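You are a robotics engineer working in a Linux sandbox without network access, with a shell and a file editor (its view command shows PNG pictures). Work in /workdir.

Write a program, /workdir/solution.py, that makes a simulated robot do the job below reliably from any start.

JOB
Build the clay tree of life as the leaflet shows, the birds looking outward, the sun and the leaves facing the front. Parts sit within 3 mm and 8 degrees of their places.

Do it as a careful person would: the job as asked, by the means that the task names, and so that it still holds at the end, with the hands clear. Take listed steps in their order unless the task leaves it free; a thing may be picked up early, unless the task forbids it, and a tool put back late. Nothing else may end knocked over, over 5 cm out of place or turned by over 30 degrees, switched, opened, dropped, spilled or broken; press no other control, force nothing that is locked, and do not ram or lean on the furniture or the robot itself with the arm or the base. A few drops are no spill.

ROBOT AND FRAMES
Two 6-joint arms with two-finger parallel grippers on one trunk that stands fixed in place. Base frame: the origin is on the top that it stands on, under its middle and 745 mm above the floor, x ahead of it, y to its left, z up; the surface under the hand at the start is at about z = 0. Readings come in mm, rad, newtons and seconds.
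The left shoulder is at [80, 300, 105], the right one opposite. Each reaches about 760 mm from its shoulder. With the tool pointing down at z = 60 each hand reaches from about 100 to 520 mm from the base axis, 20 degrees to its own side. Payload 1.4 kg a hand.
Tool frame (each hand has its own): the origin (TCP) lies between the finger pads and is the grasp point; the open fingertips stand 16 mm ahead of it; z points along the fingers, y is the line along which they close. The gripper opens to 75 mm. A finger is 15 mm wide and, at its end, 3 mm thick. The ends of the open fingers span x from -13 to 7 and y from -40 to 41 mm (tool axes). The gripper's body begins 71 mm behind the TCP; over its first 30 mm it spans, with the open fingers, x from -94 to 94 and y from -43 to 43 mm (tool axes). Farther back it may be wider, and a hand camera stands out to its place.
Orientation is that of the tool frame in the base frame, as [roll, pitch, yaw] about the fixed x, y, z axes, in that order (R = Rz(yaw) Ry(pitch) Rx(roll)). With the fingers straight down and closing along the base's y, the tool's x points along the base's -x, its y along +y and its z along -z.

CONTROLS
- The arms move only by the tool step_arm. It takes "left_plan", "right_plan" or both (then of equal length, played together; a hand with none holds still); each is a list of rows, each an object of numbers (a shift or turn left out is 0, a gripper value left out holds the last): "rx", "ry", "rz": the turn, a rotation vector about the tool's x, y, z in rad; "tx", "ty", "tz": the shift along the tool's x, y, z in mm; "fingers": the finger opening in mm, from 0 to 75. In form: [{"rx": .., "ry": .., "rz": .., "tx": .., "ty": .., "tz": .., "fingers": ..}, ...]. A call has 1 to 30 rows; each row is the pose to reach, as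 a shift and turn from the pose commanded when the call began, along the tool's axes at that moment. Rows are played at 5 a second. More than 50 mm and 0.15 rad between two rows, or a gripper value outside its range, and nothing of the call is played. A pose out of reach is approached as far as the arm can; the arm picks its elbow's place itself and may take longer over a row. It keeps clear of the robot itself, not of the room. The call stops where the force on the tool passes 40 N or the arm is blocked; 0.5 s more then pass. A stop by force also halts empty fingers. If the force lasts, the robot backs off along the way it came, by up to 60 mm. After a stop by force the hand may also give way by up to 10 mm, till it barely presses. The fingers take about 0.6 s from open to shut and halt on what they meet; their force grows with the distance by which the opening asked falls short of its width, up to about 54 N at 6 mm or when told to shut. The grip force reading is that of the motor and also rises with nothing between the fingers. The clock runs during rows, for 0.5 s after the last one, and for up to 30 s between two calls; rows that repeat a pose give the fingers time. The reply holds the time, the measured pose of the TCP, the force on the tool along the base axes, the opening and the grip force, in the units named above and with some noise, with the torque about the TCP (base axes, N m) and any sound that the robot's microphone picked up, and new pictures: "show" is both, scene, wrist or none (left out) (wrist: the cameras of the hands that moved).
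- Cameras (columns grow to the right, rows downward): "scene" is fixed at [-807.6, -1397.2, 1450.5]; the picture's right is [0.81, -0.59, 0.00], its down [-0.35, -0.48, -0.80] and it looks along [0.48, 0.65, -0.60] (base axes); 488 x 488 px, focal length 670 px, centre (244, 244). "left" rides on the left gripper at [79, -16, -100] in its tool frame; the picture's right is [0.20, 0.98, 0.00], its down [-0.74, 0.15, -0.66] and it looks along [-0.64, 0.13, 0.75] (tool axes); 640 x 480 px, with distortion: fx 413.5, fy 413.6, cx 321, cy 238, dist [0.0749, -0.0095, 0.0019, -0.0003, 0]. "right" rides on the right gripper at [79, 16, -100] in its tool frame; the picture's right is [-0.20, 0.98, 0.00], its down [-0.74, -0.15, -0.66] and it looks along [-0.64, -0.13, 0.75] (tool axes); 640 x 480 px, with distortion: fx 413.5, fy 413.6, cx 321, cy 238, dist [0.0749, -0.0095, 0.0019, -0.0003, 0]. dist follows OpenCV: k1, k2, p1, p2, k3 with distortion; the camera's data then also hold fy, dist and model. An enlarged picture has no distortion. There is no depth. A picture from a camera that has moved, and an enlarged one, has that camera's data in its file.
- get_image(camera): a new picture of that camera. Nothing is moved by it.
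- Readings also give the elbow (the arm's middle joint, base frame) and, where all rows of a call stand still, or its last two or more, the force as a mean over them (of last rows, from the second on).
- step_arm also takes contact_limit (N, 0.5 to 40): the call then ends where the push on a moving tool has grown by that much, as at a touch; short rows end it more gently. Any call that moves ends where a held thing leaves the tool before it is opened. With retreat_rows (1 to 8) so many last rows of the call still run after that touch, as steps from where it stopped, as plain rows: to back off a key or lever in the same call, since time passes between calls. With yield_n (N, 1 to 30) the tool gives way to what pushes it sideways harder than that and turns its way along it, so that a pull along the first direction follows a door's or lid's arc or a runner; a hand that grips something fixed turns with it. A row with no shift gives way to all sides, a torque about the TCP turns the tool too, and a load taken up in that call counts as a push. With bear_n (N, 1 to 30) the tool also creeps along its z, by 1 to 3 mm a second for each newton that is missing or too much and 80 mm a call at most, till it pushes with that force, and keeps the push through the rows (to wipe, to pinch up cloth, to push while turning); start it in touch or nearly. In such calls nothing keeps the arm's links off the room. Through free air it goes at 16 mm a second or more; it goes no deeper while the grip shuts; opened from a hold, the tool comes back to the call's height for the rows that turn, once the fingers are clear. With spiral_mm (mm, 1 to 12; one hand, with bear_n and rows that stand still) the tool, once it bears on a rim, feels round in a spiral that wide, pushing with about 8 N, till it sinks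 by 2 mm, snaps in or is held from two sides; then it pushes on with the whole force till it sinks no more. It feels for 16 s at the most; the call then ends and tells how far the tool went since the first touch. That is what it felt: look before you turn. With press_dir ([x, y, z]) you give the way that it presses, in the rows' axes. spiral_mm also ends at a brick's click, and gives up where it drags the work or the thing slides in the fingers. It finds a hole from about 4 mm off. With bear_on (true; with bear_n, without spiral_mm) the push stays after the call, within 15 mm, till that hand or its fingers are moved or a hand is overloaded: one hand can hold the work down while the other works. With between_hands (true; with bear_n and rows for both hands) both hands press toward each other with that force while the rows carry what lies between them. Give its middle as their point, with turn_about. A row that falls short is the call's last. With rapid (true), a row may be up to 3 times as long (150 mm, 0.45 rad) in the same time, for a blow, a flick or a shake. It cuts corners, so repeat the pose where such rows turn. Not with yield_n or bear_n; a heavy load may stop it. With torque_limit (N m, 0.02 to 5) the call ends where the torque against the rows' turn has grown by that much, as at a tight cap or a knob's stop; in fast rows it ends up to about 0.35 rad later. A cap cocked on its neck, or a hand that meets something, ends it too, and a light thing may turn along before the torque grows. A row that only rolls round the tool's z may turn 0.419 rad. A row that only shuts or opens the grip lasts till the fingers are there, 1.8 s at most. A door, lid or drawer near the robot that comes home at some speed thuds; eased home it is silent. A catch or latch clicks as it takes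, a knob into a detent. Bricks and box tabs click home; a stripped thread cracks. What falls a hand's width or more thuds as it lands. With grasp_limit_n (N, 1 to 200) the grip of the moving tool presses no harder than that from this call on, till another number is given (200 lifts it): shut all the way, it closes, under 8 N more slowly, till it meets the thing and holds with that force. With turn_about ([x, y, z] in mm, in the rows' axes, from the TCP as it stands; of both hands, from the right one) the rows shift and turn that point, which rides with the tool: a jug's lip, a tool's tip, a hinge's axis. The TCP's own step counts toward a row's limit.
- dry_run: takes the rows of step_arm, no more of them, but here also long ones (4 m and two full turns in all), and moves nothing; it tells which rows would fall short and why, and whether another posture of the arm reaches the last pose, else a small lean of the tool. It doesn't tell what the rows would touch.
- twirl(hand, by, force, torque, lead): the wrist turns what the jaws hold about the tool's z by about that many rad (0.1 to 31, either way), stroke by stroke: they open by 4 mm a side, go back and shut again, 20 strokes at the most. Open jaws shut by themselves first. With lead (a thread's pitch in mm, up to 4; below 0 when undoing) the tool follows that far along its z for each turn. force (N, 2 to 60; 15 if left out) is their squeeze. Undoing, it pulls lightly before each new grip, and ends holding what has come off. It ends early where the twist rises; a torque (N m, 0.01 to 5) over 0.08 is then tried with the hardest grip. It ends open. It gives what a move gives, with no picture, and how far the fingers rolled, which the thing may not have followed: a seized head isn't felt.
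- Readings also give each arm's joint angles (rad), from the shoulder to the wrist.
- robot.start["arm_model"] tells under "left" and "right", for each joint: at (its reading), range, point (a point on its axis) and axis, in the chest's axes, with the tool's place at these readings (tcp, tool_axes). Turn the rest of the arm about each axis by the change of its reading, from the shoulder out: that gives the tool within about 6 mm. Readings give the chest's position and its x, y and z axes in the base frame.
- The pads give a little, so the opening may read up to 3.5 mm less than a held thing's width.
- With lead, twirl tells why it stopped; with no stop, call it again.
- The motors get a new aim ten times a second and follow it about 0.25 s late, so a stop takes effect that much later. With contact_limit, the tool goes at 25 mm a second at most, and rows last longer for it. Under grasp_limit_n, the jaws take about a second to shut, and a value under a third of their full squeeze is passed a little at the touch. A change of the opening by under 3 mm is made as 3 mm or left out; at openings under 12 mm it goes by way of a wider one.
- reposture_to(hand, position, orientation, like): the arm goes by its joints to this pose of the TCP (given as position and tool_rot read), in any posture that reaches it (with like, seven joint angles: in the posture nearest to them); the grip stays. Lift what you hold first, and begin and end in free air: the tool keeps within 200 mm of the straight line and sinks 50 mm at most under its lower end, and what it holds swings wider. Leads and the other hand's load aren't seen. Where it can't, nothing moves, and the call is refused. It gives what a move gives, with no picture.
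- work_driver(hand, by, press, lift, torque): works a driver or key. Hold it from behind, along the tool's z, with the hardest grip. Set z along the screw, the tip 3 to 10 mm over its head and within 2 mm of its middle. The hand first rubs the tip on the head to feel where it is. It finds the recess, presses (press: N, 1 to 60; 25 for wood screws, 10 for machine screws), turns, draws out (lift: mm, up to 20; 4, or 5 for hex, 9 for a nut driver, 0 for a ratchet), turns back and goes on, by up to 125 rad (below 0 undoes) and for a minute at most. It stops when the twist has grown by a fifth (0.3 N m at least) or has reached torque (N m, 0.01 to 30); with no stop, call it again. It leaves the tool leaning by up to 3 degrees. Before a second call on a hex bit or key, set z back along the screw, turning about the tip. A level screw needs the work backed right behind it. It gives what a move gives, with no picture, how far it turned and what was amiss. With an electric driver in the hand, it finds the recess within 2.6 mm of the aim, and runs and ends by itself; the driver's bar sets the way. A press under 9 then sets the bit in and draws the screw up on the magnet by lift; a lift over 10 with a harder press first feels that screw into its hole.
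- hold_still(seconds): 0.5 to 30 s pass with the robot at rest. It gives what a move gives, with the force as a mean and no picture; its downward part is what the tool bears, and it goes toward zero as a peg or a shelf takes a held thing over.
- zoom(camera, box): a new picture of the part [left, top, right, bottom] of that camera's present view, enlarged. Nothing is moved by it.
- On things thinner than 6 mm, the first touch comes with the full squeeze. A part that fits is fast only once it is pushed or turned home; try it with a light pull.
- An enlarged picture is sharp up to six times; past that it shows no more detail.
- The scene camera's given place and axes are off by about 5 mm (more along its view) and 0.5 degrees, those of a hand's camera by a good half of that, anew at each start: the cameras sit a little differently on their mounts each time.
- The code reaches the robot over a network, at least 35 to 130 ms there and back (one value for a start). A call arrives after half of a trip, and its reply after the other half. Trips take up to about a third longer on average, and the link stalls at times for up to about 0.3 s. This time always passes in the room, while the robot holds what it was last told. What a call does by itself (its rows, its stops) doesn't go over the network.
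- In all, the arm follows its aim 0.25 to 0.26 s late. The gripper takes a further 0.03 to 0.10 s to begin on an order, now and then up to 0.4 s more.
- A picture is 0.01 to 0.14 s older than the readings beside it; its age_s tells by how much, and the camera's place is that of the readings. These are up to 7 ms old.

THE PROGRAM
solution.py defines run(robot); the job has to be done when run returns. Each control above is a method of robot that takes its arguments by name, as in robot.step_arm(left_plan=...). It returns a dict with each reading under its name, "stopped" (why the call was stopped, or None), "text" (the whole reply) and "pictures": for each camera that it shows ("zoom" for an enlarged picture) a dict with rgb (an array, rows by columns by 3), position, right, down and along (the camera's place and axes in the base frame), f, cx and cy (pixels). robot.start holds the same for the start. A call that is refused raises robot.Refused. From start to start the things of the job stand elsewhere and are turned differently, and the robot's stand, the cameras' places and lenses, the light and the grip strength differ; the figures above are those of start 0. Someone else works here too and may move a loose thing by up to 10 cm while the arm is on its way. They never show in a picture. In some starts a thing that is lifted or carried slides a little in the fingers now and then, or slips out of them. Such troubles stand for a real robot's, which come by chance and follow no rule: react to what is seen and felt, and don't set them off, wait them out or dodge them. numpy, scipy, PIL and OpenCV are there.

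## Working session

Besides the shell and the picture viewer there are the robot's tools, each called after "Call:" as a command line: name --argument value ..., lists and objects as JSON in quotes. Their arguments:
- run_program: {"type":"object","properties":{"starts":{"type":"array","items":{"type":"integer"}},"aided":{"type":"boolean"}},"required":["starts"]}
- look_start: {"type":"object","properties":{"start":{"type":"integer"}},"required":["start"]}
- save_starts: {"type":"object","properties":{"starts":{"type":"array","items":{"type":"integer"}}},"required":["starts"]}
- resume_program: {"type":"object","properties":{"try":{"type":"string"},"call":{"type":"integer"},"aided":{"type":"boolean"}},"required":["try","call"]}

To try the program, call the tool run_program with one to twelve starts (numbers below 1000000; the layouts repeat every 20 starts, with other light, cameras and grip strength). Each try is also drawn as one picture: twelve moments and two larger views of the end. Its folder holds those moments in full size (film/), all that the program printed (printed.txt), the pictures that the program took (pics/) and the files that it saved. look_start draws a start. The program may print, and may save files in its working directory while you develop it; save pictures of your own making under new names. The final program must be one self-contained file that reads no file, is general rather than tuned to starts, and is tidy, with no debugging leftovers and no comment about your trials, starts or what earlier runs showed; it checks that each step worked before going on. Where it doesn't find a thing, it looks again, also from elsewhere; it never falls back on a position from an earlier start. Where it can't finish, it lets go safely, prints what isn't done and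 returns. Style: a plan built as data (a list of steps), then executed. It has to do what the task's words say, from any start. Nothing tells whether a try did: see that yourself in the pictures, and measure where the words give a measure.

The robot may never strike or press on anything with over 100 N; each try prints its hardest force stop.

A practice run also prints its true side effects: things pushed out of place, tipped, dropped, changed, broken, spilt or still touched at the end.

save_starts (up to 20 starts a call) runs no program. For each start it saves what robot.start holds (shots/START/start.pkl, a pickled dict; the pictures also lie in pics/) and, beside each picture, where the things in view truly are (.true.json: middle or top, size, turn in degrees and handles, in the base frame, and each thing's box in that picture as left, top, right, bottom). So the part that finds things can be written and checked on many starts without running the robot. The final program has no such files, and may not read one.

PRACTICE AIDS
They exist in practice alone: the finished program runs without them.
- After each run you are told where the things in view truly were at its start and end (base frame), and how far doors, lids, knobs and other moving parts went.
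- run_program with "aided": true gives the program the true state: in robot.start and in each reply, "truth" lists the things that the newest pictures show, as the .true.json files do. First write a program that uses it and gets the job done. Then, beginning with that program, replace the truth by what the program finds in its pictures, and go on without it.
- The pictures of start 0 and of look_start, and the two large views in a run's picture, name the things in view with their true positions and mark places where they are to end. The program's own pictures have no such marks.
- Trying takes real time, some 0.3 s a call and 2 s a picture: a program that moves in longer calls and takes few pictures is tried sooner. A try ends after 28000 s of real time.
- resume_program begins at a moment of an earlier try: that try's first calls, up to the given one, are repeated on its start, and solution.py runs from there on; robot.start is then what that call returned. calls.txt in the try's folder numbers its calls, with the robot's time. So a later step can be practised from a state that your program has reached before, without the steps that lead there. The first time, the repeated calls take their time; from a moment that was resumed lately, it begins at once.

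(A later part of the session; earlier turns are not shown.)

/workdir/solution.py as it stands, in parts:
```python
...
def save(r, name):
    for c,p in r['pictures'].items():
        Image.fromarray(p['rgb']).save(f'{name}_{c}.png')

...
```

View /workdir/runs/003_start0/film.png

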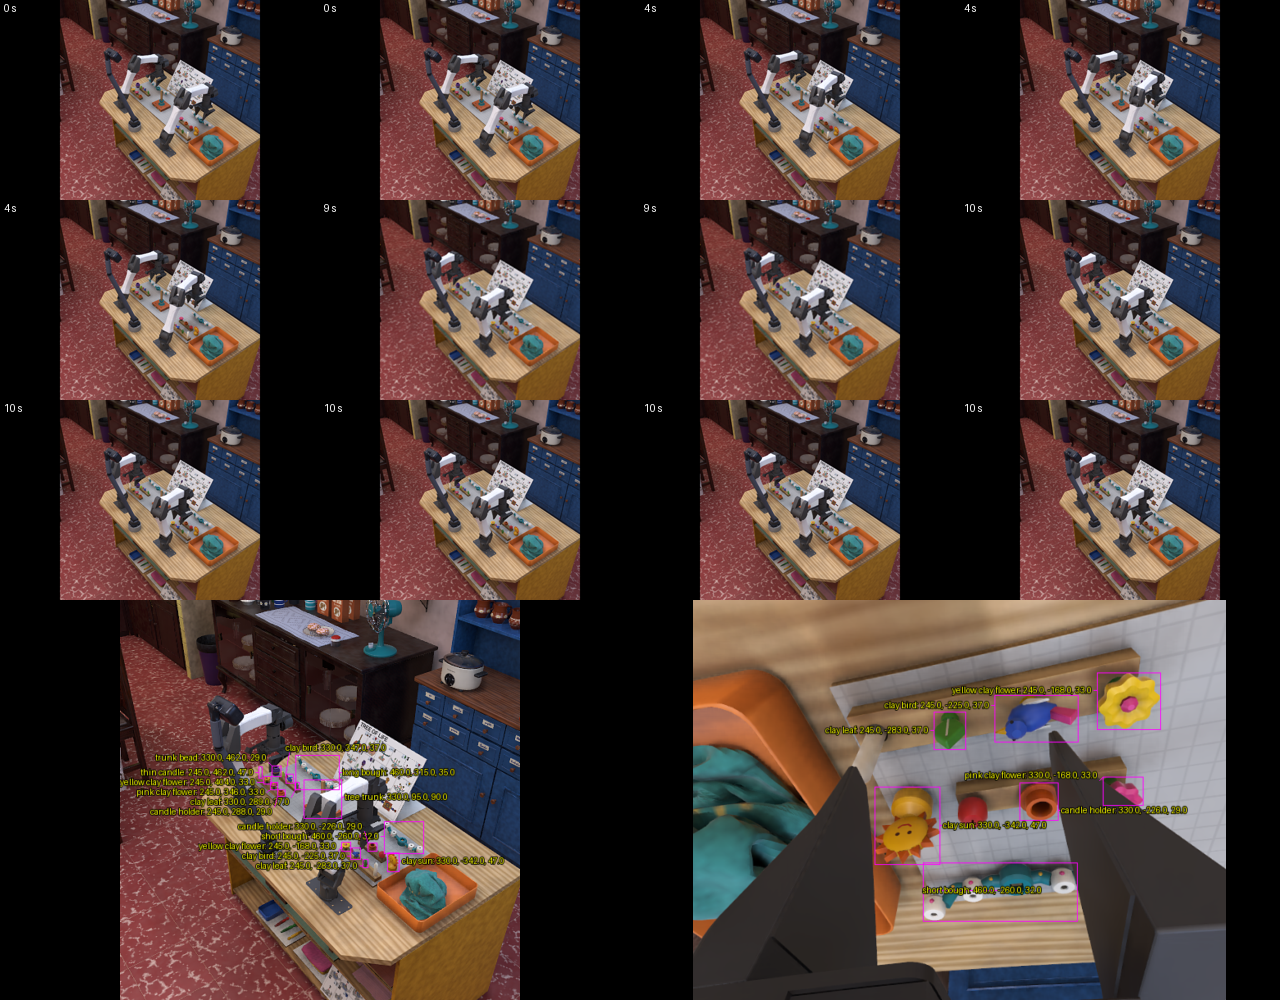

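View /workdir/runs/003_start0/pics/001_zoom.png

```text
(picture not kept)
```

View /workdir/runs/003_start0/pics/004_right.png

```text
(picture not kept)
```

View /workdir/runs/003_start0/pics/011_left.png

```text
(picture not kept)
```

```bash
cd /workdir/dev && cat > kin.py <<'EOF'
import numpy as np, pickle
from scipy.spatial.transform import Rotation as Rot
def rotvec(v): return Rot.from_rotvec(v).as_matrix()
class Kin:
    def __init__(s, m, chest=(0,0,105)):
        k=[i for i,a in enumerate(m['axis']) if np.linalg.norm(a)>0.5]
        s.k=k
        s.at=np.array(m['at'])[k]; s.lim=np.array(m['range'])[k]
        s.pt=np.array(m['point'])[k]+chest; s.ax=np.array(m['axis'])[k]; s.ax/=np.linalg.norm(s.ax,axis=1)[:,None]
        s.tcp=np.array(m['tcp'])+chest; s.R=Rot.from_matrix(np.array(m['tool_axes']).T).as_matrix()
    def fk(s,q,full=False):
        R=np.eye(3); t=np.zeros(3); P=[];A=[]
        for p,a,d in zip(s.pt,s.ax,q-s.at):
            P.append(R@p+t); A.append(R@a)
            Q=rotvec(a*d); t=t+R@(p-Q@p); R=R@Q
        if full: return R@s.tcp+t, R@s.R, np.array(P), np.array(A)
        return R@s.tcp+t, R@s.R
    def ik(s,p,R,q0=None,it=40):
        q=s.at.copy() if q0 is None else np.array(q0)
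        for _ in range(it):
            pp,RR,P,A=s.fk(q,True)
            e=np.r_[p-pp,200*Rot.from_matrix(R@RR.T).as_rotvec()]
            if np.linalg.norm(e)<1e-3: break
            J=np.vstack([np.cross(A,pp-P).T,200*A.T])
            dq=np.linalg.solve(J.T@J+25*np.eye(6),J.T@e)
            q=q+dq*min(1,0.4/np.abs(dq).max())
        margin=np.minimum(q-s.lim[:,0],s.lim[:,1]-q)
        return q,np.linalg.norm(e),margin
def load(st=0):
    d=pickle.load(open(f'/workdir/shots/{st}/start.pkl','rb'))
    return {h:Kin(d['arm_model'][h]) for h in ('left','right')}
DOWN=np.diag([-1.,1,-1])
def ori(yaw=0,pitch=0,roll=0):
    "pitch>0: fingers lean forward"
    return Rot.from_euler('z',yaw,degrees=True).as_matrix()@Rot.from_euler('y',-pitch,degrees=True).as_matrix()@Rot.from_euler('x',roll,degrees=True).as_matrix()@DOWN
if __name__=='__main__':
    np.set_printoptions(precision=2,suppress=True,linewidth=150)
    K=load()
    print(K['right'].fk(np.array([0.284, 0.44, 1.052, 1.525, 1.593, 0.264])))
    for h in K:
      for pitch in (0,15,30,45,60,75,90):
        out=[]
        for y in (250,190,95,0,-60):
            ok=[]
            for z in range(20,400,10):
                q,e,m=K[h].ik(np.array([330,y,z]),ori(0,pitch))
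                if e<.5 and m.min()>0.03: ok.append(z)
            out.append((y,(min(ok),max(ok)) if ok else None))
        print(h,pitch,out)
EOF
python3 kin.py
```

```text
(array([ 403.11, -191.74,  179.1 ]), array([[-0.99, -0.02,  0.13],
       [-0.02,  1.  ,  0.01],
       [-0.13,  0.01, -0.99]]))
left 0 [(250, (20, 160)), (190, (20, 160)), (95, (20, 150)), (0, (20, 110)), (-60, (20, 60))]
left 15 [(250, (20, 230)), (190, (20, 220)), (95, (20, 210)), (0, (20, 170)), (-60, (20, 130))]
left 30 [(250, (20, 290)), (190, (20, 290)), (95, (20, 260)), (0, (20, 230)), (-60, (20, 190))]
left 45 [(250, (20, 360)), (190, (20, 350)), (95, (20, 330)), (0, (20, 280)), (-60, (20, 250))]
left 60 [(250, (20, 390)), (190, (20, 390)), (95, (20, 390)), (0, (20, 350)), (-60, (20, 310))]
left 75 [(250, (90, 390)), (190, (60, 390)), (95, (20, 390)), (0, (20, 390)), (-60, (20, 390))]
left 90 [(250, (160, 390)), (190, (140, 390)), (95, (80, 390)), (0, (40, 390)), (-60, (20, 390))]
right 0 [(250, None), (190, None), (95, (20, 20)), (0, (20, 110)), (-60, (20, 140))]
right 15 [(250, None), (190, None), (95, (20, 100)), (0, (20, 170)), (-60, (20, 200))]
right 30 [(250, None), (190, None), (95, (20, 160)), (0, (20, 230)), (-60, (20, 250))]
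right 45 [(250, None), (190, (20, 80)), (95, (20, 220)), (0, (20, 290)), (-60, (20, 310))]
right 60 [(250, None), (190, (20, 150)), (95, (20, 280)), (0, (20, 350)), (-60, (20, 380))]
right 75 [(250, (20, 100)), (190, (20, 240)), (95, (20, 360)), (0, (20, 390)), (-60, (20, 390))]
right 90 [(250, (20, 280)), (190, (20, 380)), (95, (20, 390)), (0, (40, 390)), (-60, (70, 390))]
```

```bash
cd /workdir && cat > dev/base.py <<'EOF'
import numpy as np
from PIL import Image
from scipy.spatial.transform import Rotation as Rot
DOWN=np.diag([-1.,1,-1])
def ori(yaw=0,pitch=0,roll=0):
    return Rot.from_euler('z',yaw,degrees=True).as_matrix()@Rot.from_euler('y',-pitch,degrees=True).as_matrix()@Rot.from_euler('x',roll,degrees=True).as_matrix()@DOWN
def pose(r,h):
    return np.array(r[h+'_position']), Rot.from_euler('xyz', r[h+'_tool_rot']).as_matrix()
class B:
    def __init__(s,robot): s.robot=robot; s.r=robot.start
    def move(s,h,p,R,show='none',f=None):
        p0,R0=pose(s.r,h)
        d=R0.T@(np.array(p)-p0); rv=Rot.from_matrix(R0.T@R).as_rotvec()
        n=int(max(np.ceil(np.linalg.norm(d)/30),np.ceil(np.linalg.norm(rv)/0.1),1))
        rows=[dict(tx=d[0]*k/n,ty=d[1]*k/n,tz=d[2]*k/n,rx=rv[0]*k/n,ry=rv[1]*k/n,rz=rv[2]*k/n) for k in range(1,n+1)]
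        if f is not None:
            for w in rows: w['fingers']=f
        rows.append(rows[-1])
        s.r=r=s.robot.step_arm(**{h+'_plan':rows},show=show)
        print(h,p,r[h+'_position'],r[h+'_tool_rot'],r['stopped'],[l for l in r['text'].split('\n') if 'reach' in l])
        return r
def proj(c,P):
    d=np.array(P)-c['position']
    return np.array([c['cx']+c['f']*(d@c['right'])/(d@c['along']),c['cy']+c['f']*(d@c['down'])/(d@c['along'])])
EOF
cat dev/base.py > solution.py; cat >> solution.py <<'EOF'
def run(robot):
    b=B(robot)
    b.move('left',[230,350,160],ori())
    b.move('right',[200,-300,160],ori())
    c=robot.get_image(camera='scene')['pictures']['scene']
    for y in (190,60,-70):
        for x,z in ((540,60),(590,160)):
            u,v=proj(c,[x,y,z]); w=41
            robot.zoom(camera='scene',box=[int(u-w),int(v-w),int(u+w),int(v+w)])
    b.move('right',[260,-200,260],ori(0,45))
    for y in (-90,20):
        b.move('right',[330,y,260],ori(0,50),'wrist')
        robot.zoom(camera='right',box=[180,0,460,210])
        robot.zoom(camera='right',box=[180,150,460,360])
    b.move('right',[260,-200,260],ori(0,45))
    b.move('left',[260,300,260],ori(0,45))
    for y in (220,110):
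        b.move('left',[330,y,260],ori(0,50),'wrist')
        robot.zoom(camera='left',box=[180,0,460,210])
        robot.zoom(camera='left',box=[180,150,460,360])
EOF
```

```text
(no output)
```

Call:
run_program --starts '[4]'

```text
start 4: the program ran to its end; ended at 19 s after 24 calls; force stops 0; side effects: none; picture: runs/004_start4/film.png
truly, at the start (base frame, mm): tree trunk middle [330.0, 95.0, 90.0], turned -90.0 degrees; long bough middle [460.0, 315.0, 35.0], turned -90.0 degrees; trunk bead middle [330.0, 462.0, 29.0], turned -90.0 degrees; short bough middle [460.0, -260.0, 32.0], turned -90.0 degrees; clay sun middle [330.0, -342.0, 47.0], turned -90.0 degrees; clay leaf middle [330.0, 289.0, 37.0], turned -90.0 degrees; pink clay flower middle [245.0, 346.0, 33.0], turned -90.0 degrees; candle holder middle [245.0, 288.0, 29.0], turned -90.0 degrees; yellow clay flower middle [245.0, 404.0, 33.0], turned -90.0 degrees; clay bird middle [330.0, 347.0, 37.0], turned -90.0 degrees; thin candle middle [245.0, 462.0, 47.0], turned -90.0 degrees; clay leaf middle [245.0, -283.0, 37.0], turned -90.0 degrees; yellow clay flower middle [245.0, -168.0, 33.0], turned -90.0 degrees; thin candle middle [245.0, -342.0, 47.0], turned -90.0 degrees; clay pear middle [330.0, 404.0, 33.0], turned -90.0 degrees; clay apple middle [330.0, -284.0, 31.0], turned -90.0 degrees
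truly, at the end (base frame, mm): tree trunk middle [330.0, 95.0, 90.0], turned -90.0 degrees; long bough middle [460.0, 315.0, 35.0], turned -90.0 degrees; trunk bead middle [330.0, 462.0, 29.0], turned -90.0 degrees; short bough middle [460.0, -260.0, 32.0], turned -90.0 degrees; clay sun middle [330.0, -342.0, 47.0], turned -90.0 degrees; clay leaf middle [330.0, 289.0, 37.0], turned -90.0 degrees; pink clay flower middle [245.0, 346.0, 33.0], turned -90.0 degrees; candle holder middle [245.0, 288.0, 29.0], turned -90.0 degrees; yellow clay flower middle [245.0, 404.0, 33.0], turned -90.0 degrees; clay bird middle [330.0, 347.0, 37.0], turned -90.0 degrees; thin candle middle [245.0, 462.0, 47.0], turned -90.0 degrees; clay leaf middle [245.0, -283.0, 37.0], turned -90.0 degrees; pink clay flower middle [330.0, -168.0, 33.0], turned -90.0 degrees; candle holder middle [330.0, -226.0, 29.0], turned -90.0 degrees; yellow clay flower middle [245.0, -168.0, 33.0], turned -90.0 degrees; clay bird middle [245.0, -225.0, 37.0], turned -90.0 degrees
left [230, 350, 160] [236.1, 349.7, 162.2] [-3.136, 0.017, -3.128] None []
right [200, -300, 160] [206.8, -295.9, 162.4] [3.13, 0.019, 3.135] None []
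right [260, -200, 260] [250.2, -204.7, 244.7] [-3.093, 0.714, -3.082] None []
right [330, -90, 260] [330.5, -95.1, 270.1] [3.133, 0.892, 3.131] None []
right [330, 20, 260] [335.3, 25.2, 268.1] [3.094, 0.899, 3.107] None []
right [260, -200, 260] [260.3, -197.0, 271.1] [3.121, 0.82, 3.089] None []
left [260, 300, 260] [253.1, 298.7, 260.1] [3.131, 0.765, 3.11] None []
left [330, 220, 260] [328.9, 223.5, 249.6] [3.121, 0.846, 3.117] None []
left [330, 110, 260] [336.4, 106.7, 267.6] [-3.112, 0.897, -3.117] None []
```

```bash
cd /workdir; ls runs/004_start4/pics/*.png; cat > dev/mont.py <<'EOF'
import sys
from PIL import Image
# usage: mont.py out cols [r180] files...
out=sys.argv[1]; cols=int(sys.argv[2]); fs=sys.argv[3:]; rot=False; sc=1
while fs[0] in('r180',) or fs[0].startswith('s='):
    if fs[0]=='r180': rot=True
    else: sc=float(fs[0][2:])
    fs=fs[1:]
ims=[Image.open(f).convert('RGB') for f in fs]
if rot: ims=[i.rotate(180) for i in ims]
if sc!=1: ims=[i.resize((int(i.width*sc),int(i.height*sc)),Image.LANCZOS) for i in ims]
w=max(i.width for i in ims); h=max(i.height for i in ims)
M=Image.new('RGB',(w*cols,h*((len(ims)+cols-1)//cols)))
for k,i in enumerate(ims): M.paste(i,(k%cols*w,k//cols*h))
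M.save(out)
EOF
cd runs/004_start4/pics; python3 ../../../dev/mont.py /tmp/m.png 3 005_zoom.png 007_zoom.png 009_zoom.png 004_zoom.png 006_zoom.png 008_zoom.png
```

```text
runs/004_start4/pics/000_left.png
runs/004_start4/pics/000_right.png
runs/004_start4/pics/000_scene.png
runs/004_start4/pics/003_scene.png
runs/004_start4/pics/004_zoom.png
runs/004_start4/pics/005_zoom.png
runs/004_start4/pics/006_zoom.png
runs/004_start4/pics/007_zoom.png
runs/004_start4/pics/008_zoom.png
runs/004_start4/pics/009_zoom.png
runs/004_start4/pics/011_right.png
runs/004_start4/pics/012_zoom.png
runs/004_start4/pics/013_zoom.png
runs/004_start4/pics/014_right.png
runs/004_start4/pics/016_zoom.png
runs/004_start4/pics/017_zoom.png
runs/004_start4/pics/020_left.png
runs/004_start4/pics/022_zoom.png
runs/004_start4/pics/023_zoom.png
runs/004_start4/pics/024_left.png
runs/004_start4/pics/025_zoom.png
runs/004_start4/pics/026_zoom.png
```

View /tmp/m.png

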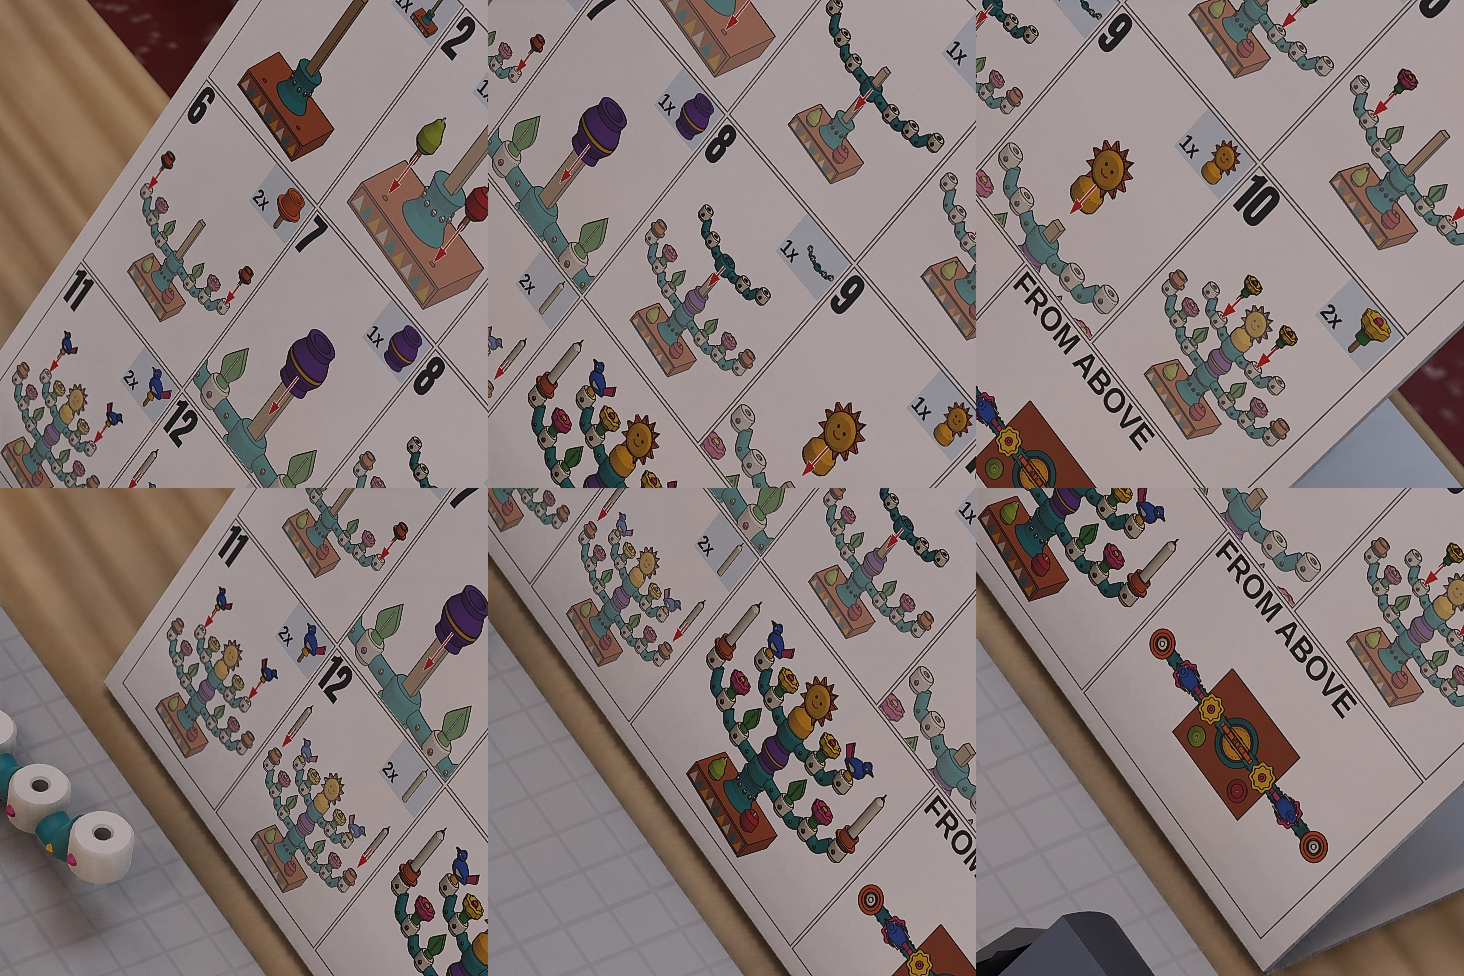

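```bash
cd /workdir/runs/004_start4/pics; python3 ../../../dev/mont.py /tmp/m.png 2 r180 020_left.png 024_left.png 014_right.png 011_right.png;  python3 ../../../dev/mont.py /tmp/m2.png 2 r180 022_zoom.png 025_zoom.png 016_zoom.png 012_zoom.png
```

```text
(no output)
```

View /tmp/m.png

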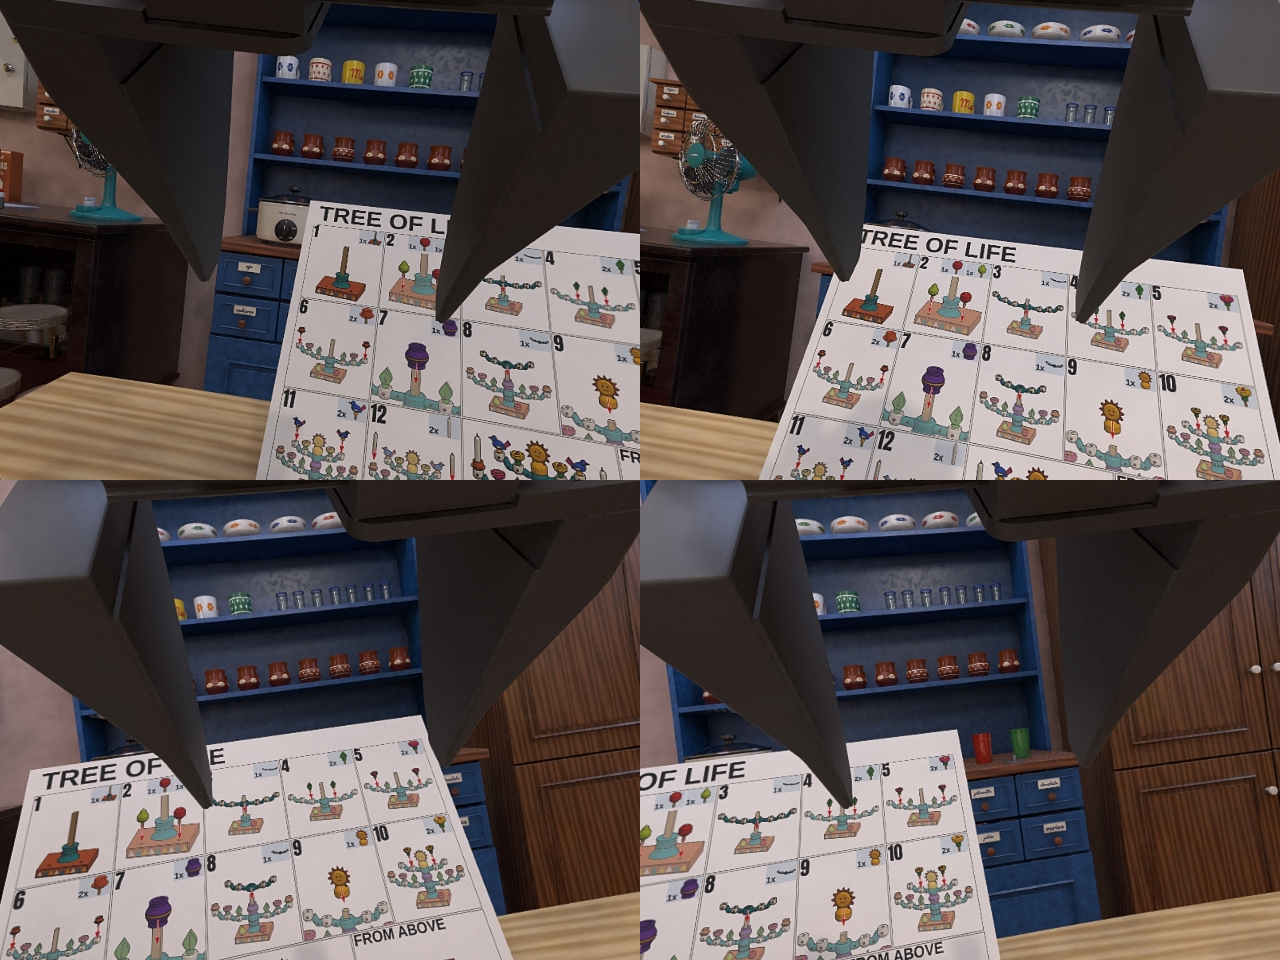

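```bash
cd /workdir && df -h . | tail -1; python3 - <<'EOF'
import sys; sys.path.insert(0,'dev')
from kin import *
np.set_printoptions(precision=4,suppress=True,linewidth=150)
for h in ('left','right'):
  Z=[]
  for st in range(20):
    k=load(st)[h]
    q=np.array([0,np.pi/2,np.pi/2,0,np.pi/2,0]) 
    q=np.array([0,0,0,0,np.pi/2,0]) 
    p,R,P,A=k.fk(q,True)
    Z.append(np.r_[p,R.ravel(),P.ravel(),A.ravel()])
  Z=np.array(Z); m=Z.mean(0); s=Z.std(0)
  print(h,m[:3],s[:3]);print(m[3:12].reshape(3,3)); print(np.c_[m[12:30].reshape(6,3),s[12:30].reshape(6,3),m[30:].reshape(6,3)])
EOF
python3 - <<'EOF' > /workdir/solution.py
s=open('/workdir/dev/kin.py').read().split("def load")[0]
print(s); print(open('/workdir/dev/base.py').read())
print('''
def run(robot):
    log=[]
    K={h:Kin(robot.start['arm_model'][h]) for h in ('left','right')}
    cmd={}
    def rec(r,tag):
        log.append(dict(tag=tag,cmd=dict(cmd),**{k:v for k,v in r.items() if k!='pictures'}))
    rec(robot.start,'start')
    for h,y in (('left',280),('right',-200)):
        p=np.array([300.,y,200]); R=ori(0,30)
        r=robot.reposture_to(hand=h,position=p.tolist(),orientation=Rot.from_matrix(R).as_euler('xyz').tolist())
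        print(r['text'])
        cmd[h]=K[h].ik(p,R)[0]
    rec(r,'rep')
    for i in range(3): rec(robot.hold_still(seconds=2),'hold')
    q0=dict(cmd)
    amp=np.array([.03,.03,.03,.08,.08,.08])
    def go(s,tag,n=1):
        plans={}
        for h in K:
            p0,R0=K[h].fk(cmd[h]); q1=q0[h]+amp*s; rows=[]
            for k in range(1,n+1):
                p,R=K[h].fk(cmd[h]+(q1-cmd[h])*k/n)
                d=R0.T@(p-p0); rv=Rot.from_matrix(R0.T@R).as_rotvec()
                rows.append(dict(tx=d[0],ty=d[1],tz=d[2],rx=rv[0],ry=rv[1],rz=rv[2]))
            plans[h+'_plan']=rows; cmd[h]=q1
        rec(robot.step_arm(**plans),tag)
    for s in list(np.arange(1,11)/10)+list(np.arange(9,-11,-1)/10)+list(np.arange(-9,11)/10):
        go(s,'ramp')
    for i in range(3): rec(robot.hold_still(seconds=1),'hold')
    rec(robot.hold_still(seconds=10),'hold')
    for s,n in ((0,2),(-1,2),(0,8),(1,8)):
        go(s,'jump',n)
        rec(robot.hold_still(seconds=.5),'hold')
        rec(robot.hold_still(seconds=2),'hold')
    pickle.dump(log,open('log.pkl','wb'))
''')
EOF
```

```text
/dev/vda        252G  1.5G   80G   2% /
left [ 64.007  299.9933 854.3423] [0.07   0.0308 0.0588]
[[ 1.  0. -0.]
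 [-0.  1. -0.]
 [ 0.  0.  1.]]
[[ 60.     300.      64.1      0.       0.       0.       0.       0.      -1.    ]
 [ 80.0016 299.9656 105.       0.0006   0.0301   0.       0.       1.       0.    ]
 [ 79.9895 299.9785 369.0396   0.0287   0.026    0.0298   0.       1.       0.    ]
 [ 19.9942 299.9729 614.0401   0.0467   0.0332   0.0486   0.       1.       0.    ]
 [-19.4995 300.0021 688.0261   0.0756   0.0284   0.0556  -1.       0.      -0.    ]
 [ 20.0091 300.0162 723.3428   0.0733   0.0269   0.0522   0.       0.      -1.    ]]
right [  63.9593 -300.0056  854.3399] [0.0718 0.0264 0.0555]
[[ 1. -0. -0.]
 [ 0.  1. -0.]
 [ 0.  0.  1.]]
[[  60.     -300.       64.1       0.        0.        0.        0.        0.        1.    ]
 [  80.0011 -299.9872  105.        0.0003    0.0264    0.       -0.        1.        0.    ]
 [  79.9786 -299.9689  369.0341    0.0376    0.0306    0.0277   -0.        1.       -0.    ]
 [  19.9689 -299.9723  614.0325    0.055     0.0373    0.0536   -0.        1.       -0.    ]
 [ -19.5403 -299.9999  688.0425    0.0681    0.0394    0.0551    1.        0.        0.    ]
 [  19.9598 -300.0071  723.3427    0.0667    0.0283    0.0544   -0.       -0.        1.    ]]
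```

Call:
run_program --starts '[0,1]'

```text
start 0: the program ran to its end; ended at 86 s after 71 calls; force stops 0; side effects: none; picture: runs/005_start0/film.png
truly, at the start (base frame, mm): tree trunk middle [330.0, 95.0, 90.0], turned -90.0 degrees; long bough middle [460.0, 315.0, 35.0], turned -90.0 degrees; trunk bead middle [330.0, 462.0, 29.0], turned -90.0 degrees; short bough middle [460.0, -260.0, 32.0], turned -90.0 degrees; clay sun middle [330.0, -342.0, 47.0], turned -90.0 degrees; clay leaf middle [330.0, 289.0, 37.0], turned -90.0 degrees; pink clay flower middle [245.0, 346.0, 33.0], turned -90.0 degrees; candle holder middle [245.0, 288.0, 29.0], turned -90.0 degrees; yellow clay flower middle [245.0, 404.0, 33.0], turned -90.0 degrees; clay bird middle [330.0, 347.0, 37.0], turned -90.0 degrees; clay leaf middle [245.0, -283.0, 37.0], turned -90.0 degrees; pink clay flower middle [330.0, -168.0, 33.0], turned -90.0 degrees; candle holder middle [330.0, -226.0, 29.0], turned -90.0 degrees; clay bird middle [245.0, -225.0, 37.0], turned -90.0 degrees; thin candle middle [245.0, -342.0, 47.0], turned -90.0 degrees; clay pear middle [330.0, 404.0, 33.0], turned -90.0 degrees
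truly, at the end (base frame, mm): tree trunk middle [330.0, 95.0, 90.0], turned -90.0 degrees; long bough middle [460.0, 315.0, 35.0], turned -90.0 degrees; trunk bead middle [330.0, 462.0, 29.0], turned -90.0 degrees; short bough middle [460.0, -260.0, 32.0], turned -90.0 degrees; clay sun middle [330.0, -342.0, 47.0], turned -90.0 degrees; clay leaf middle [330.0, 289.0, 37.0], turned -90.0 degrees; pink clay flower middle [245.0, 346.0, 33.0], turned -90.0 degrees; candle holder middle [245.0, 288.0, 29.0], turned -90.0 degrees; yellow clay flower middle [245.0, 404.0, 33.0], turned -90.0 degrees; clay bird middle [330.0, 347.0, 37.0], turned -90.0 degrees; thin candle middle [245.0, 462.0, 47.0], turned -90.0 degrees; clay leaf middle [245.0, -283.0, 37.0], turned -90.0 degrees; pink clay flower middle [330.0, -168.0, 33.0], turned -90.0 degrees; candle holder middle [330.0, -226.0, 29.0], turned -90.0 degrees; yellow clay flower middle [245.0, -168.0, 33.0], turned -90.0 degrees; clay bird middle [245.0, -225.0, 37.0], turned -90.0 degrees
clock: 1.3
left_position: [293.3, 280.1, 203.4]
left_tool_rot: [-3.138, 0.509, 3.128]
left_force: [0.1, 2.0, 2.3]
left_wrist_torque: [-0.03, 0.11, -0.1]
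left_finger_gap: 74.9
left_grip_force: 0.1
left_joint angles: [0.096, -0.396, 0.0, 1.859, 1.169, 1.607, 0.072]
left_elbow: [-20.9, 308.1, 349.1]
right_position: [397.8, -294.3, 121.2]
right_tool_rot: [3.129, -0.021, 3.136]
right_force: [-0.1, 0.4, 0.3]
right_wrist_torque: [-0.01, 0.02, -0.02]
right_finger_gap: 74.9
right_grip_force: 0.0
right_joint angles: [0.009, 0.452, 0.0, 1.286, 1.424, 1.559, 0.014]
right_elbow: [195.0, -299.0, 342.0]
chest position: [-0.1, -0.1, 105.0]
chest axes: [[1.0, 0.0001, 0.0], [-0.0001, 1.0, 0.0], [0.0, 0.0, 1.0]]
clock: 2.5
left_position: [297.2, 280.1, 204.0]
left_tool_rot: [-3.137, 0.524, 3.135]
left_force: [-0.1, 0.3, 1.1]
left_wrist_torque: [-0.01, 0.1, -0.04]
left_finger_gap: 74.9
left_grip_force: 0.0
left_joint angles: [0.096, -0.393, 0.0, 1.861, 1.152, 1.611, 0.079]
left_elbow: [-20.9, 308.1, 349.1]
right_position: [293.1, -200.4, 205.2]
right_tool_rot: [3.134, 0.505, -3.107]
right_force: [0.7, -0.8, 2.0]
right_wrist_torque: [0.01, 0.13, 0.05]
right_finger_gap: 74.9
right_grip_force: 0.0
right_joint angles: [0.468, -0.3, 0.0, 1.784, 1.19, 1.768, 0.384]
right_elbow: [8.2, -326.0, 357.0]
chest position: [-0.1, -0.1, 105.0]
chest axes: [[1.0, -0.0001, 0.0], [0.0001, 1.0, 0.0], [0.0, 0.0, 1.0]]

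start 1: the program ran to its end; ended at 86 s after 71 calls; force stops 0; side effects: none; picture: runs/005_start1/film.png
truly, at the start (base frame, mm): tree trunk middle [330.0, 95.0, 90.0], turned -90.0 degrees; long bough middle [460.0, 315.0, 35.0], turned -90.0 degrees; trunk bead middle [330.0, 462.0, 29.0], turned -90.0 degrees; short bough middle [460.0, -260.0, 32.0], turned -90.0 degrees; clay sun middle [330.0, -342.0, 47.0], turned -90.0 degrees; clay leaf middle [330.0, 289.0, 37.0], turned -90.0 degrees; pink clay flower middle [245.0, 346.0, 33.0], turned -90.0 degrees; candle holder middle [245.0, 288.0, 29.0], turned -90.0 degrees; yellow clay flower middle [245.0, 404.0, 33.0], turned -90.0 degrees; clay bird middle [330.0, 347.0, 37.0], turned -90.0 degrees; clay leaf middle [245.0, -283.0, 37.0], turned -90.0 degrees; candle holder middle [330.0, -226.0, 29.0], turned -90.0 degrees; clay bird middle [245.0, -225.0, 37.0], turned -90.0 degrees; thin candle middle [245.0, -342.0, 47.0], turned -90.0 degrees; clay pear middle [330.0, 404.0, 33.0], turned -90.0 degrees; clay apple middle [330.0, -284.0, 31.0], turned -90.0 degrees
truly, at the end (base frame, mm): tree trunk middle [330.0, 95.0, 90.0], turned -90.0 degrees; long bough middle [460.0, 315.0, 35.0], turned -90.0 degrees; trunk bead middle [330.0, 462.0, 29.0], turned -90.0 degrees; short bough middle [460.0, -260.0, 32.0], turned -90.0 degrees; clay sun middle [330.0, -342.0, 47.0], turned -90.0 degrees; clay leaf middle [330.0, 289.0, 37.0], turned -90.0 degrees; pink clay flower middle [245.0, 346.0, 33.0], turned -90.0 degrees; candle holder middle [245.0, 288.0, 29.0], turned -90.0 degrees; yellow clay flower middle [245.0, 404.0, 33.0], turned -90.0 degrees; clay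 bird middle [330.0, 347.0, 37.0], turned -90.0 degrees; thin candle middle [245.0, 462.0, 47.0], turned -90.0 degrees; clay leaf middle [245.0, -283.0, 37.0], turned -90.0 degrees; pink clay flower middle [330.0, -168.0, 33.0], turned -90.0 degrees; candle holder middle [330.0, -226.0, 29.0], turned -90.0 degrees; yellow clay flower middle [245.0, -168.0, 33.0], turned -90.0 degrees; clay bird middle [245.0, -225.0, 37.0], turned -90.0 degrees
clock: 1.3
left_position: [292.3, 280.9, 203.2]
left_tool_rot: [-3.138, 0.506, 3.131]
left_force: [0.0, 1.5, 2.3]
left_wrist_torque: [0.02, 0.08, -0.07]
left_finger_gap: 75.0
left_grip_force: 0.1
left_joint angles: [0.096, -0.396, 0.0, 1.859, 1.173, 1.609, 0.075]
left_elbow: [-20.9, 308.1, 349.1]
right_position: [399.3, -293.1, 121.6]
right_tool_rot: [3.128, -0.016, 3.137]
right_force: [0.4, 0.4, -0.1]
right_wrist_torque: [-0.03, 0.03, -0.01]
right_finger_gap: 75.0
right_grip_force: 0.1
right_joint angles: [0.012, 0.454, 0.0, 1.283, 1.421, 1.557, 0.016]
right_elbow: [196.1, -298.0, 341.9]
chest position: [0.1, -0.2, 105.2]
chest axes: [[1.0, 0.0001, 0.0], [-0.0001, 1.0, 0.0], [0.0, 0.0, 1.0]]
clock: 2.6
left_position: [297.2, 280.6, 204.2]
left_tool_rot: [-3.138, 0.525, 3.135]
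left_force: [-0.1, 1.8, 2.1]
left_wrist_torque: [-0.02, 0.11, -0.08]
left_finger_gap: 75.0
left_grip_force: 0.0
left_joint angles: [0.096, -0.394, 0.0, 1.861, 1.152, 1.613, 0.077]
left_elbow: [-20.9, 308.1, 349.1]
right_position: [292.3, -201.6, 203.3]
right_tool_rot: [3.142, 0.495, -3.107]
right_force: [0.4, -1.0, 2.2]
right_wrist_torque: [-0.03, 0.11, 0.07]
right_finger_gap: 75.0
right_grip_force: 0.1
right_joint angles: [0.468, -0.297, 0.0, 1.787, 1.194, 1.772, 0.386]
right_elbow: [8.9, -326.1, 357.0]
chest position: [0.1, -0.2, 105.2]
chest axes: [[1.0, -0.0001, 0.0], [0.0001, 1.0, 0.0], [0.0, 0.0, 1.0]]
```

```bash
ls /workdir/runs/*
```

```text
/workdir/runs/002_start1:
pics

/workdir/runs/003_start0:
calls.txt
film
film.png
pics
printed.txt
solution.py

/workdir/runs/004_start4:
calls.txt
film
film.png
pics
printed.txt
solution.py

/workdir/runs/005_start0:
calls.txt
film
film.png
log.pkl
pics
printed.txt
solution.py

/workdir/runs/005_start1:
calls.txt
film
film.png
log.pkl
pics
printed.txt
solution.py
```

```bash
cd /workdir; python3 -c "import matplotlib" ; python3 -c "import numba"; python3 -c "import mujoco"; which gcc cc g++; python3 - <<'EOF'
import pickle,numpy as np
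np.set_printoptions(precision=0,suppress=True,linewidth=170)
L=pickle.load(open('runs/005_start0/log.pkl','rb'))
k=[0,1,3,4,5,6]
q0={h:L[1]['cmd'][h] for h in L[1]['cmd']}
for i,r in enumerate(L[1:]):
    if r['tag']=='ramp' and i>36 and i%3: continue
    print(r['tag'][:4],'%5.1f'%r['clock'],'%3.0f'%((r['cmd']['left']-q0['left'])[0]*1000),*[' '.join('%4.0f'%v for v in (np.array(r[h+'_joint angles'])[k]-r['cmd'][h])*1000)+' |' for h in q0],r['left_force'])
EOF
```

```text
rep   2.5   0   -6   -5  -12   17  -11   -9 |   -6   -9  -21   37  -33  -34 | [-0.1, 0.3, 1.1]
hold   5.1   0   -4   -5  -12   17  -11   -9 |   -5   -6  -18   20  -17  -13 | [-0.3, 1.3, 1.2]
hold   7.6   0   -4   -5  -12   17  -11   -9 |   -5   -6  -18   20  -17  -13 | [0.0, 0.5, 1.7]
hold  10.2   0   -4   -5  -11   17  -11   -9 |   -5   -6  -16   20  -17  -13 | [-1.1, 1.5, 2.3]
ramp  10.9   3   -7   -8  -14    9  -14  -12 |   -8   -9  -16   10  -15  -16 | [0.5, 1.4, 1.1]
ramp  11.7   6   -9   -2  -17    1  -13  -13 |   -7  -10  -12    2  -14  -13 | [-0.1, 1.8, 1.3]
ramp  12.6   9   -8   -5  -13   -7  -14  -13 |   -5  -15   -8   -6  -12  -11 | [0.7, 1.2, 3.1]
ramp  13.4  12  -11   -8  -16  -13  -15  -14 |   -3  -11  -11  -14   -9  -10 | [1.2, 1.7, 2.4]
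ramp  14.1  15   -9   -7  -15  -18  -14  -11 |   -4   -8  -14  -13  -10   -9 | [0.7, 1.7, 2.6]
ramp  14.9  18   -5   -5  -18  -17  -12   -9 |   -5  -10  -15  -16  -13   -9 | [0.7, 2.0, 1.9]
ramp  15.6  21   -8  -10  -13  -18  -18  -15 |   -8  -13  -13  -19  -19  -15 | [0.7, 1.8, 3.0]
ramp  16.6  24   -6  -11  -14  -17  -12  -12 |   -9  -11  -14  -14  -20  -14 | [-0.1, 2.2, 2.0]
ramp  17.3  27   -5   -9  -15  -18  -10  -12 |   -5  -14  -13  -15  -16  -12 | [0.7, 2.3, 2.5]
ramp  18.1  30   -3   -9  -16  -14   -9  -11 |   -8  -13  -13  -15  -19  -13 | [0.0, 1.8, 2.5]
ramp  19.0  27   -2   -2  -13   -6   -1   -1 |   -5  -10  -10   -7   -5   -3 | [-0.9, 0.7, 1.7]
ramp  19.8  24   -0   -1  -10    2    7    7 |   -4   -7   -7   -1    3    3 | [0.4, -0.4, 2.5]
ramp  20.5  21    1    2   -9   10    6   10 |   -3   -4   -4    7    7    8 | [0.9, -1.5, 2.2]
ramp  21.3  18    2    5   -6   16    4    9 |    2   -3   -1   15   15   14 | [1.5, -2.0, 2.4]
ramp  22.1  15    5    8   -3   17   10   17 |    5    0    2   17   18   18 | [0.9, -1.4, 1.2]
ramp  22.8  12    3   11    0   18    8   14 |    4    3    5   16   14   13 | [0.8, -2.4, 0.3]
ramp  23.6   9    6   11    3   19   10   14 |    6    6    8   17    9   12 | [1.5, -1.9, -0.1]
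ramp  24.3   6    7   14    6   20   15   15 |    5    9   11   18    9    9 | [1.2, -1.3, -1.2]
ramp  25.4   3   10   11    7   19   14   14 |    6   12   12   15   10   14 | [1.3, -2.6, -2.0]
ramp  26.2   0    6   14   10   22   10   15 |    8   15   15   16   16   13 | [0.5, -1.0, -2.6]
ramp  26.9  -3    7   12   13   20   13   14 |    4   16   18   17    8    9 | [-0.8, -1.0, -1.4]
ramp  27.8  -6    7    7   16   17   12   10 |    5    9   21   10    9    6 | [-0.2, -2.6, -2.2]
ramp  28.6  -9   10   10   17   22   13   15 |    8   14   19   18   17   14 | [-1.2, -2.2, -2.2]
ramp  29.3 -12    9   13   20   21   14   16 |    9   15   20   17   16   14 | [-0.5, -1.4, -3.3]
ramp  30.2 -15    4   12   22   19    8   13 |    2   15   23   13    9    9 | [-0.2, -1.9, -2.6]
ramp  31.2 -18    7   13   21   21    7   11 |    3   16   21   14    8    9 | [0.4, -1.6, -3.6]
ramp  32.0 -21    6   11   22   21   12   12 |    6   15   21   18   13   10 | [-0.7, -2.4, -3.0]
ramp  32.7 -24    4    9   24   20    8   11 |    4   15   18   19    7    9 | [0.0, -2.1, -2.5]
ramp  33.5 -27    7   10   23   21   14   12 |    7   14   21   19   11   15 | [-0.3, -1.9, -4.2]
ramp  34.2 -30    7   13   21   20    8   13 |   10   14   21   20   16   16 | [-0.1, -1.6, -3.1]
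ramp  35.0 -27    2    8   18   12    0    5 |    7    7   18    6    6    3 | [0.5, -1.1, -2.6]
ramp  35.8 -24    2    5   15    4   -6   -3 |    4    4   15   -2   -2   -3 | [1.2, 1.0, -3.2]
ramp  36.5 -21   -4    2   12   -4  -14  -11 |    3    1   12  -10   -8   -8 | [0.1, 0.0, -1.8]
ramp  38.8 -12   -6   -7    3  -19   -9  -14 |   -3   -8    3  -16  -13  -16 | [-1.7, 2.2, -2.2]
ramp  41.2  -3   -8   -7   -4  -13  -14  -12 |   -3  -10   -6  -18   -8   -9 | [-0.6, 2.6, -0.2]
ramp  43.5   6   -7  -11  -10  -22  -13  -13 |   -2  -10  -13  -17   -9   -8 | [1.0, 1.9, 2.7]
ramp  45.7  15   -7   -9  -17  -18  -11  -11 |   -6  -12  -10  -18  -15  -11 | [0.6, 2.0, 2.8]
ramp  48.1  24   -7   -6  -17  -17  -12  -11 |   -6  -12  -12  -18  -17  -13 | [1.3, 1.9, 3.1]
hold  51.2  30   -8  -10  -16  -14  -18  -14 |   -7  -13  -11  -17  -19   -9 | [1.5, 1.0, 1.8]
hold  52.8  30   -8  -10  -15  -14  -18  -14 |   -7  -13   -9  -17  -19   -9 | [0.7, 1.7, 1.9]
hold  54.3  30   -8  -10  -15  -14  -18  -14 |   -7  -13   -9  -17  -19   -9 | [0.9, 1.4, 1.6]
hold  64.8  30   -6   -9  -11  -14  -18  -14 |   -3  -11   -8  -15  -12   -8 | [0.4, 1.3, 1.9]
jump  65.8   0   10   13   15   24   19   22 |    9   13   22   22   23   22 | [0.2, -1.5, -2.6]
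hold  66.8   0    8   11   15   19   10   13 |    9   13   21   16   18   15 | [-0.6, -1.0, -2.0]
hold  69.4   0    8   11   15   19   10   13 |    9   13   21   16   18   15 | [0.8, -1.1, -1.4]
jump  70.4 -30   10    6   23   20   18   20 |    8    9   26   14   17   20 | [-0.9, -1.1, -2.9]
hold  71.5 -30   10    6   23   18   15   15 |    6    9   24   11   12    8 | [-0.4, -1.1, -3.9]
hold  74.0 -30   10    6   23   18   15   13 |    6    7   24   11   12    8 | [-1.1, -1.9, -3.5]
jump  76.2   0   -4   -5   -5  -16  -11   -9 |   -6  -13   -6  -19  -16  -13 | [-1.0, 2.1, 0.4]
hold  77.2   0   -4   -5   -5  -13   -9   -8 |   -6   -9   -4  -13  -16  -11 | [-0.8, 1.2, -1.1]
hold  79.8   0   -3   -5   -5  -13   -8   -8 |   -6   -9   -4  -13  -16  -11 | [-1.8, 2.0, 0.9]
jump  81.9  30   -1  -12  -13  -19  -11   -9 |   -7  -13  -11  -17  -17  -15 | [0.8, 1.2, 2.2]
hold  83.0  30   -1   -7  -13  -12   -9   -9 |   -7  -13  -11  -15  -15  -13 | [-0.7, 1.2, 0.9]
hold  85.5  30   -1   -7  -11  -12   -9   -9 |   -5  -13  -11  -15  -15  -13 | [0.3, 1.6, 1.5]Traceback (most recent call last):
  File "<string>", line 1, in <module>
    import matplotlib
ModuleNotFoundError: No module named 'matplotlib'
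Traceback (most recent call last):
  File "<string>", line 1, in <module>
    import numba
ModuleNotFoundError: No module named 'numba'
which: no gcc in (/usr/local/sbin:/usr/local/bin:/usr/sbin:/usr/bin:/sbin:/bin)
which: no cc in (/usr/local/sbin:/usr/local/bin:/usr/sbin:/usr/bin:/sbin:/bin)
which: no g++ in (/usr/local/sbin:/usr/local/bin:/usr/sbin:/usr/bin:/sbin:/bin)
```

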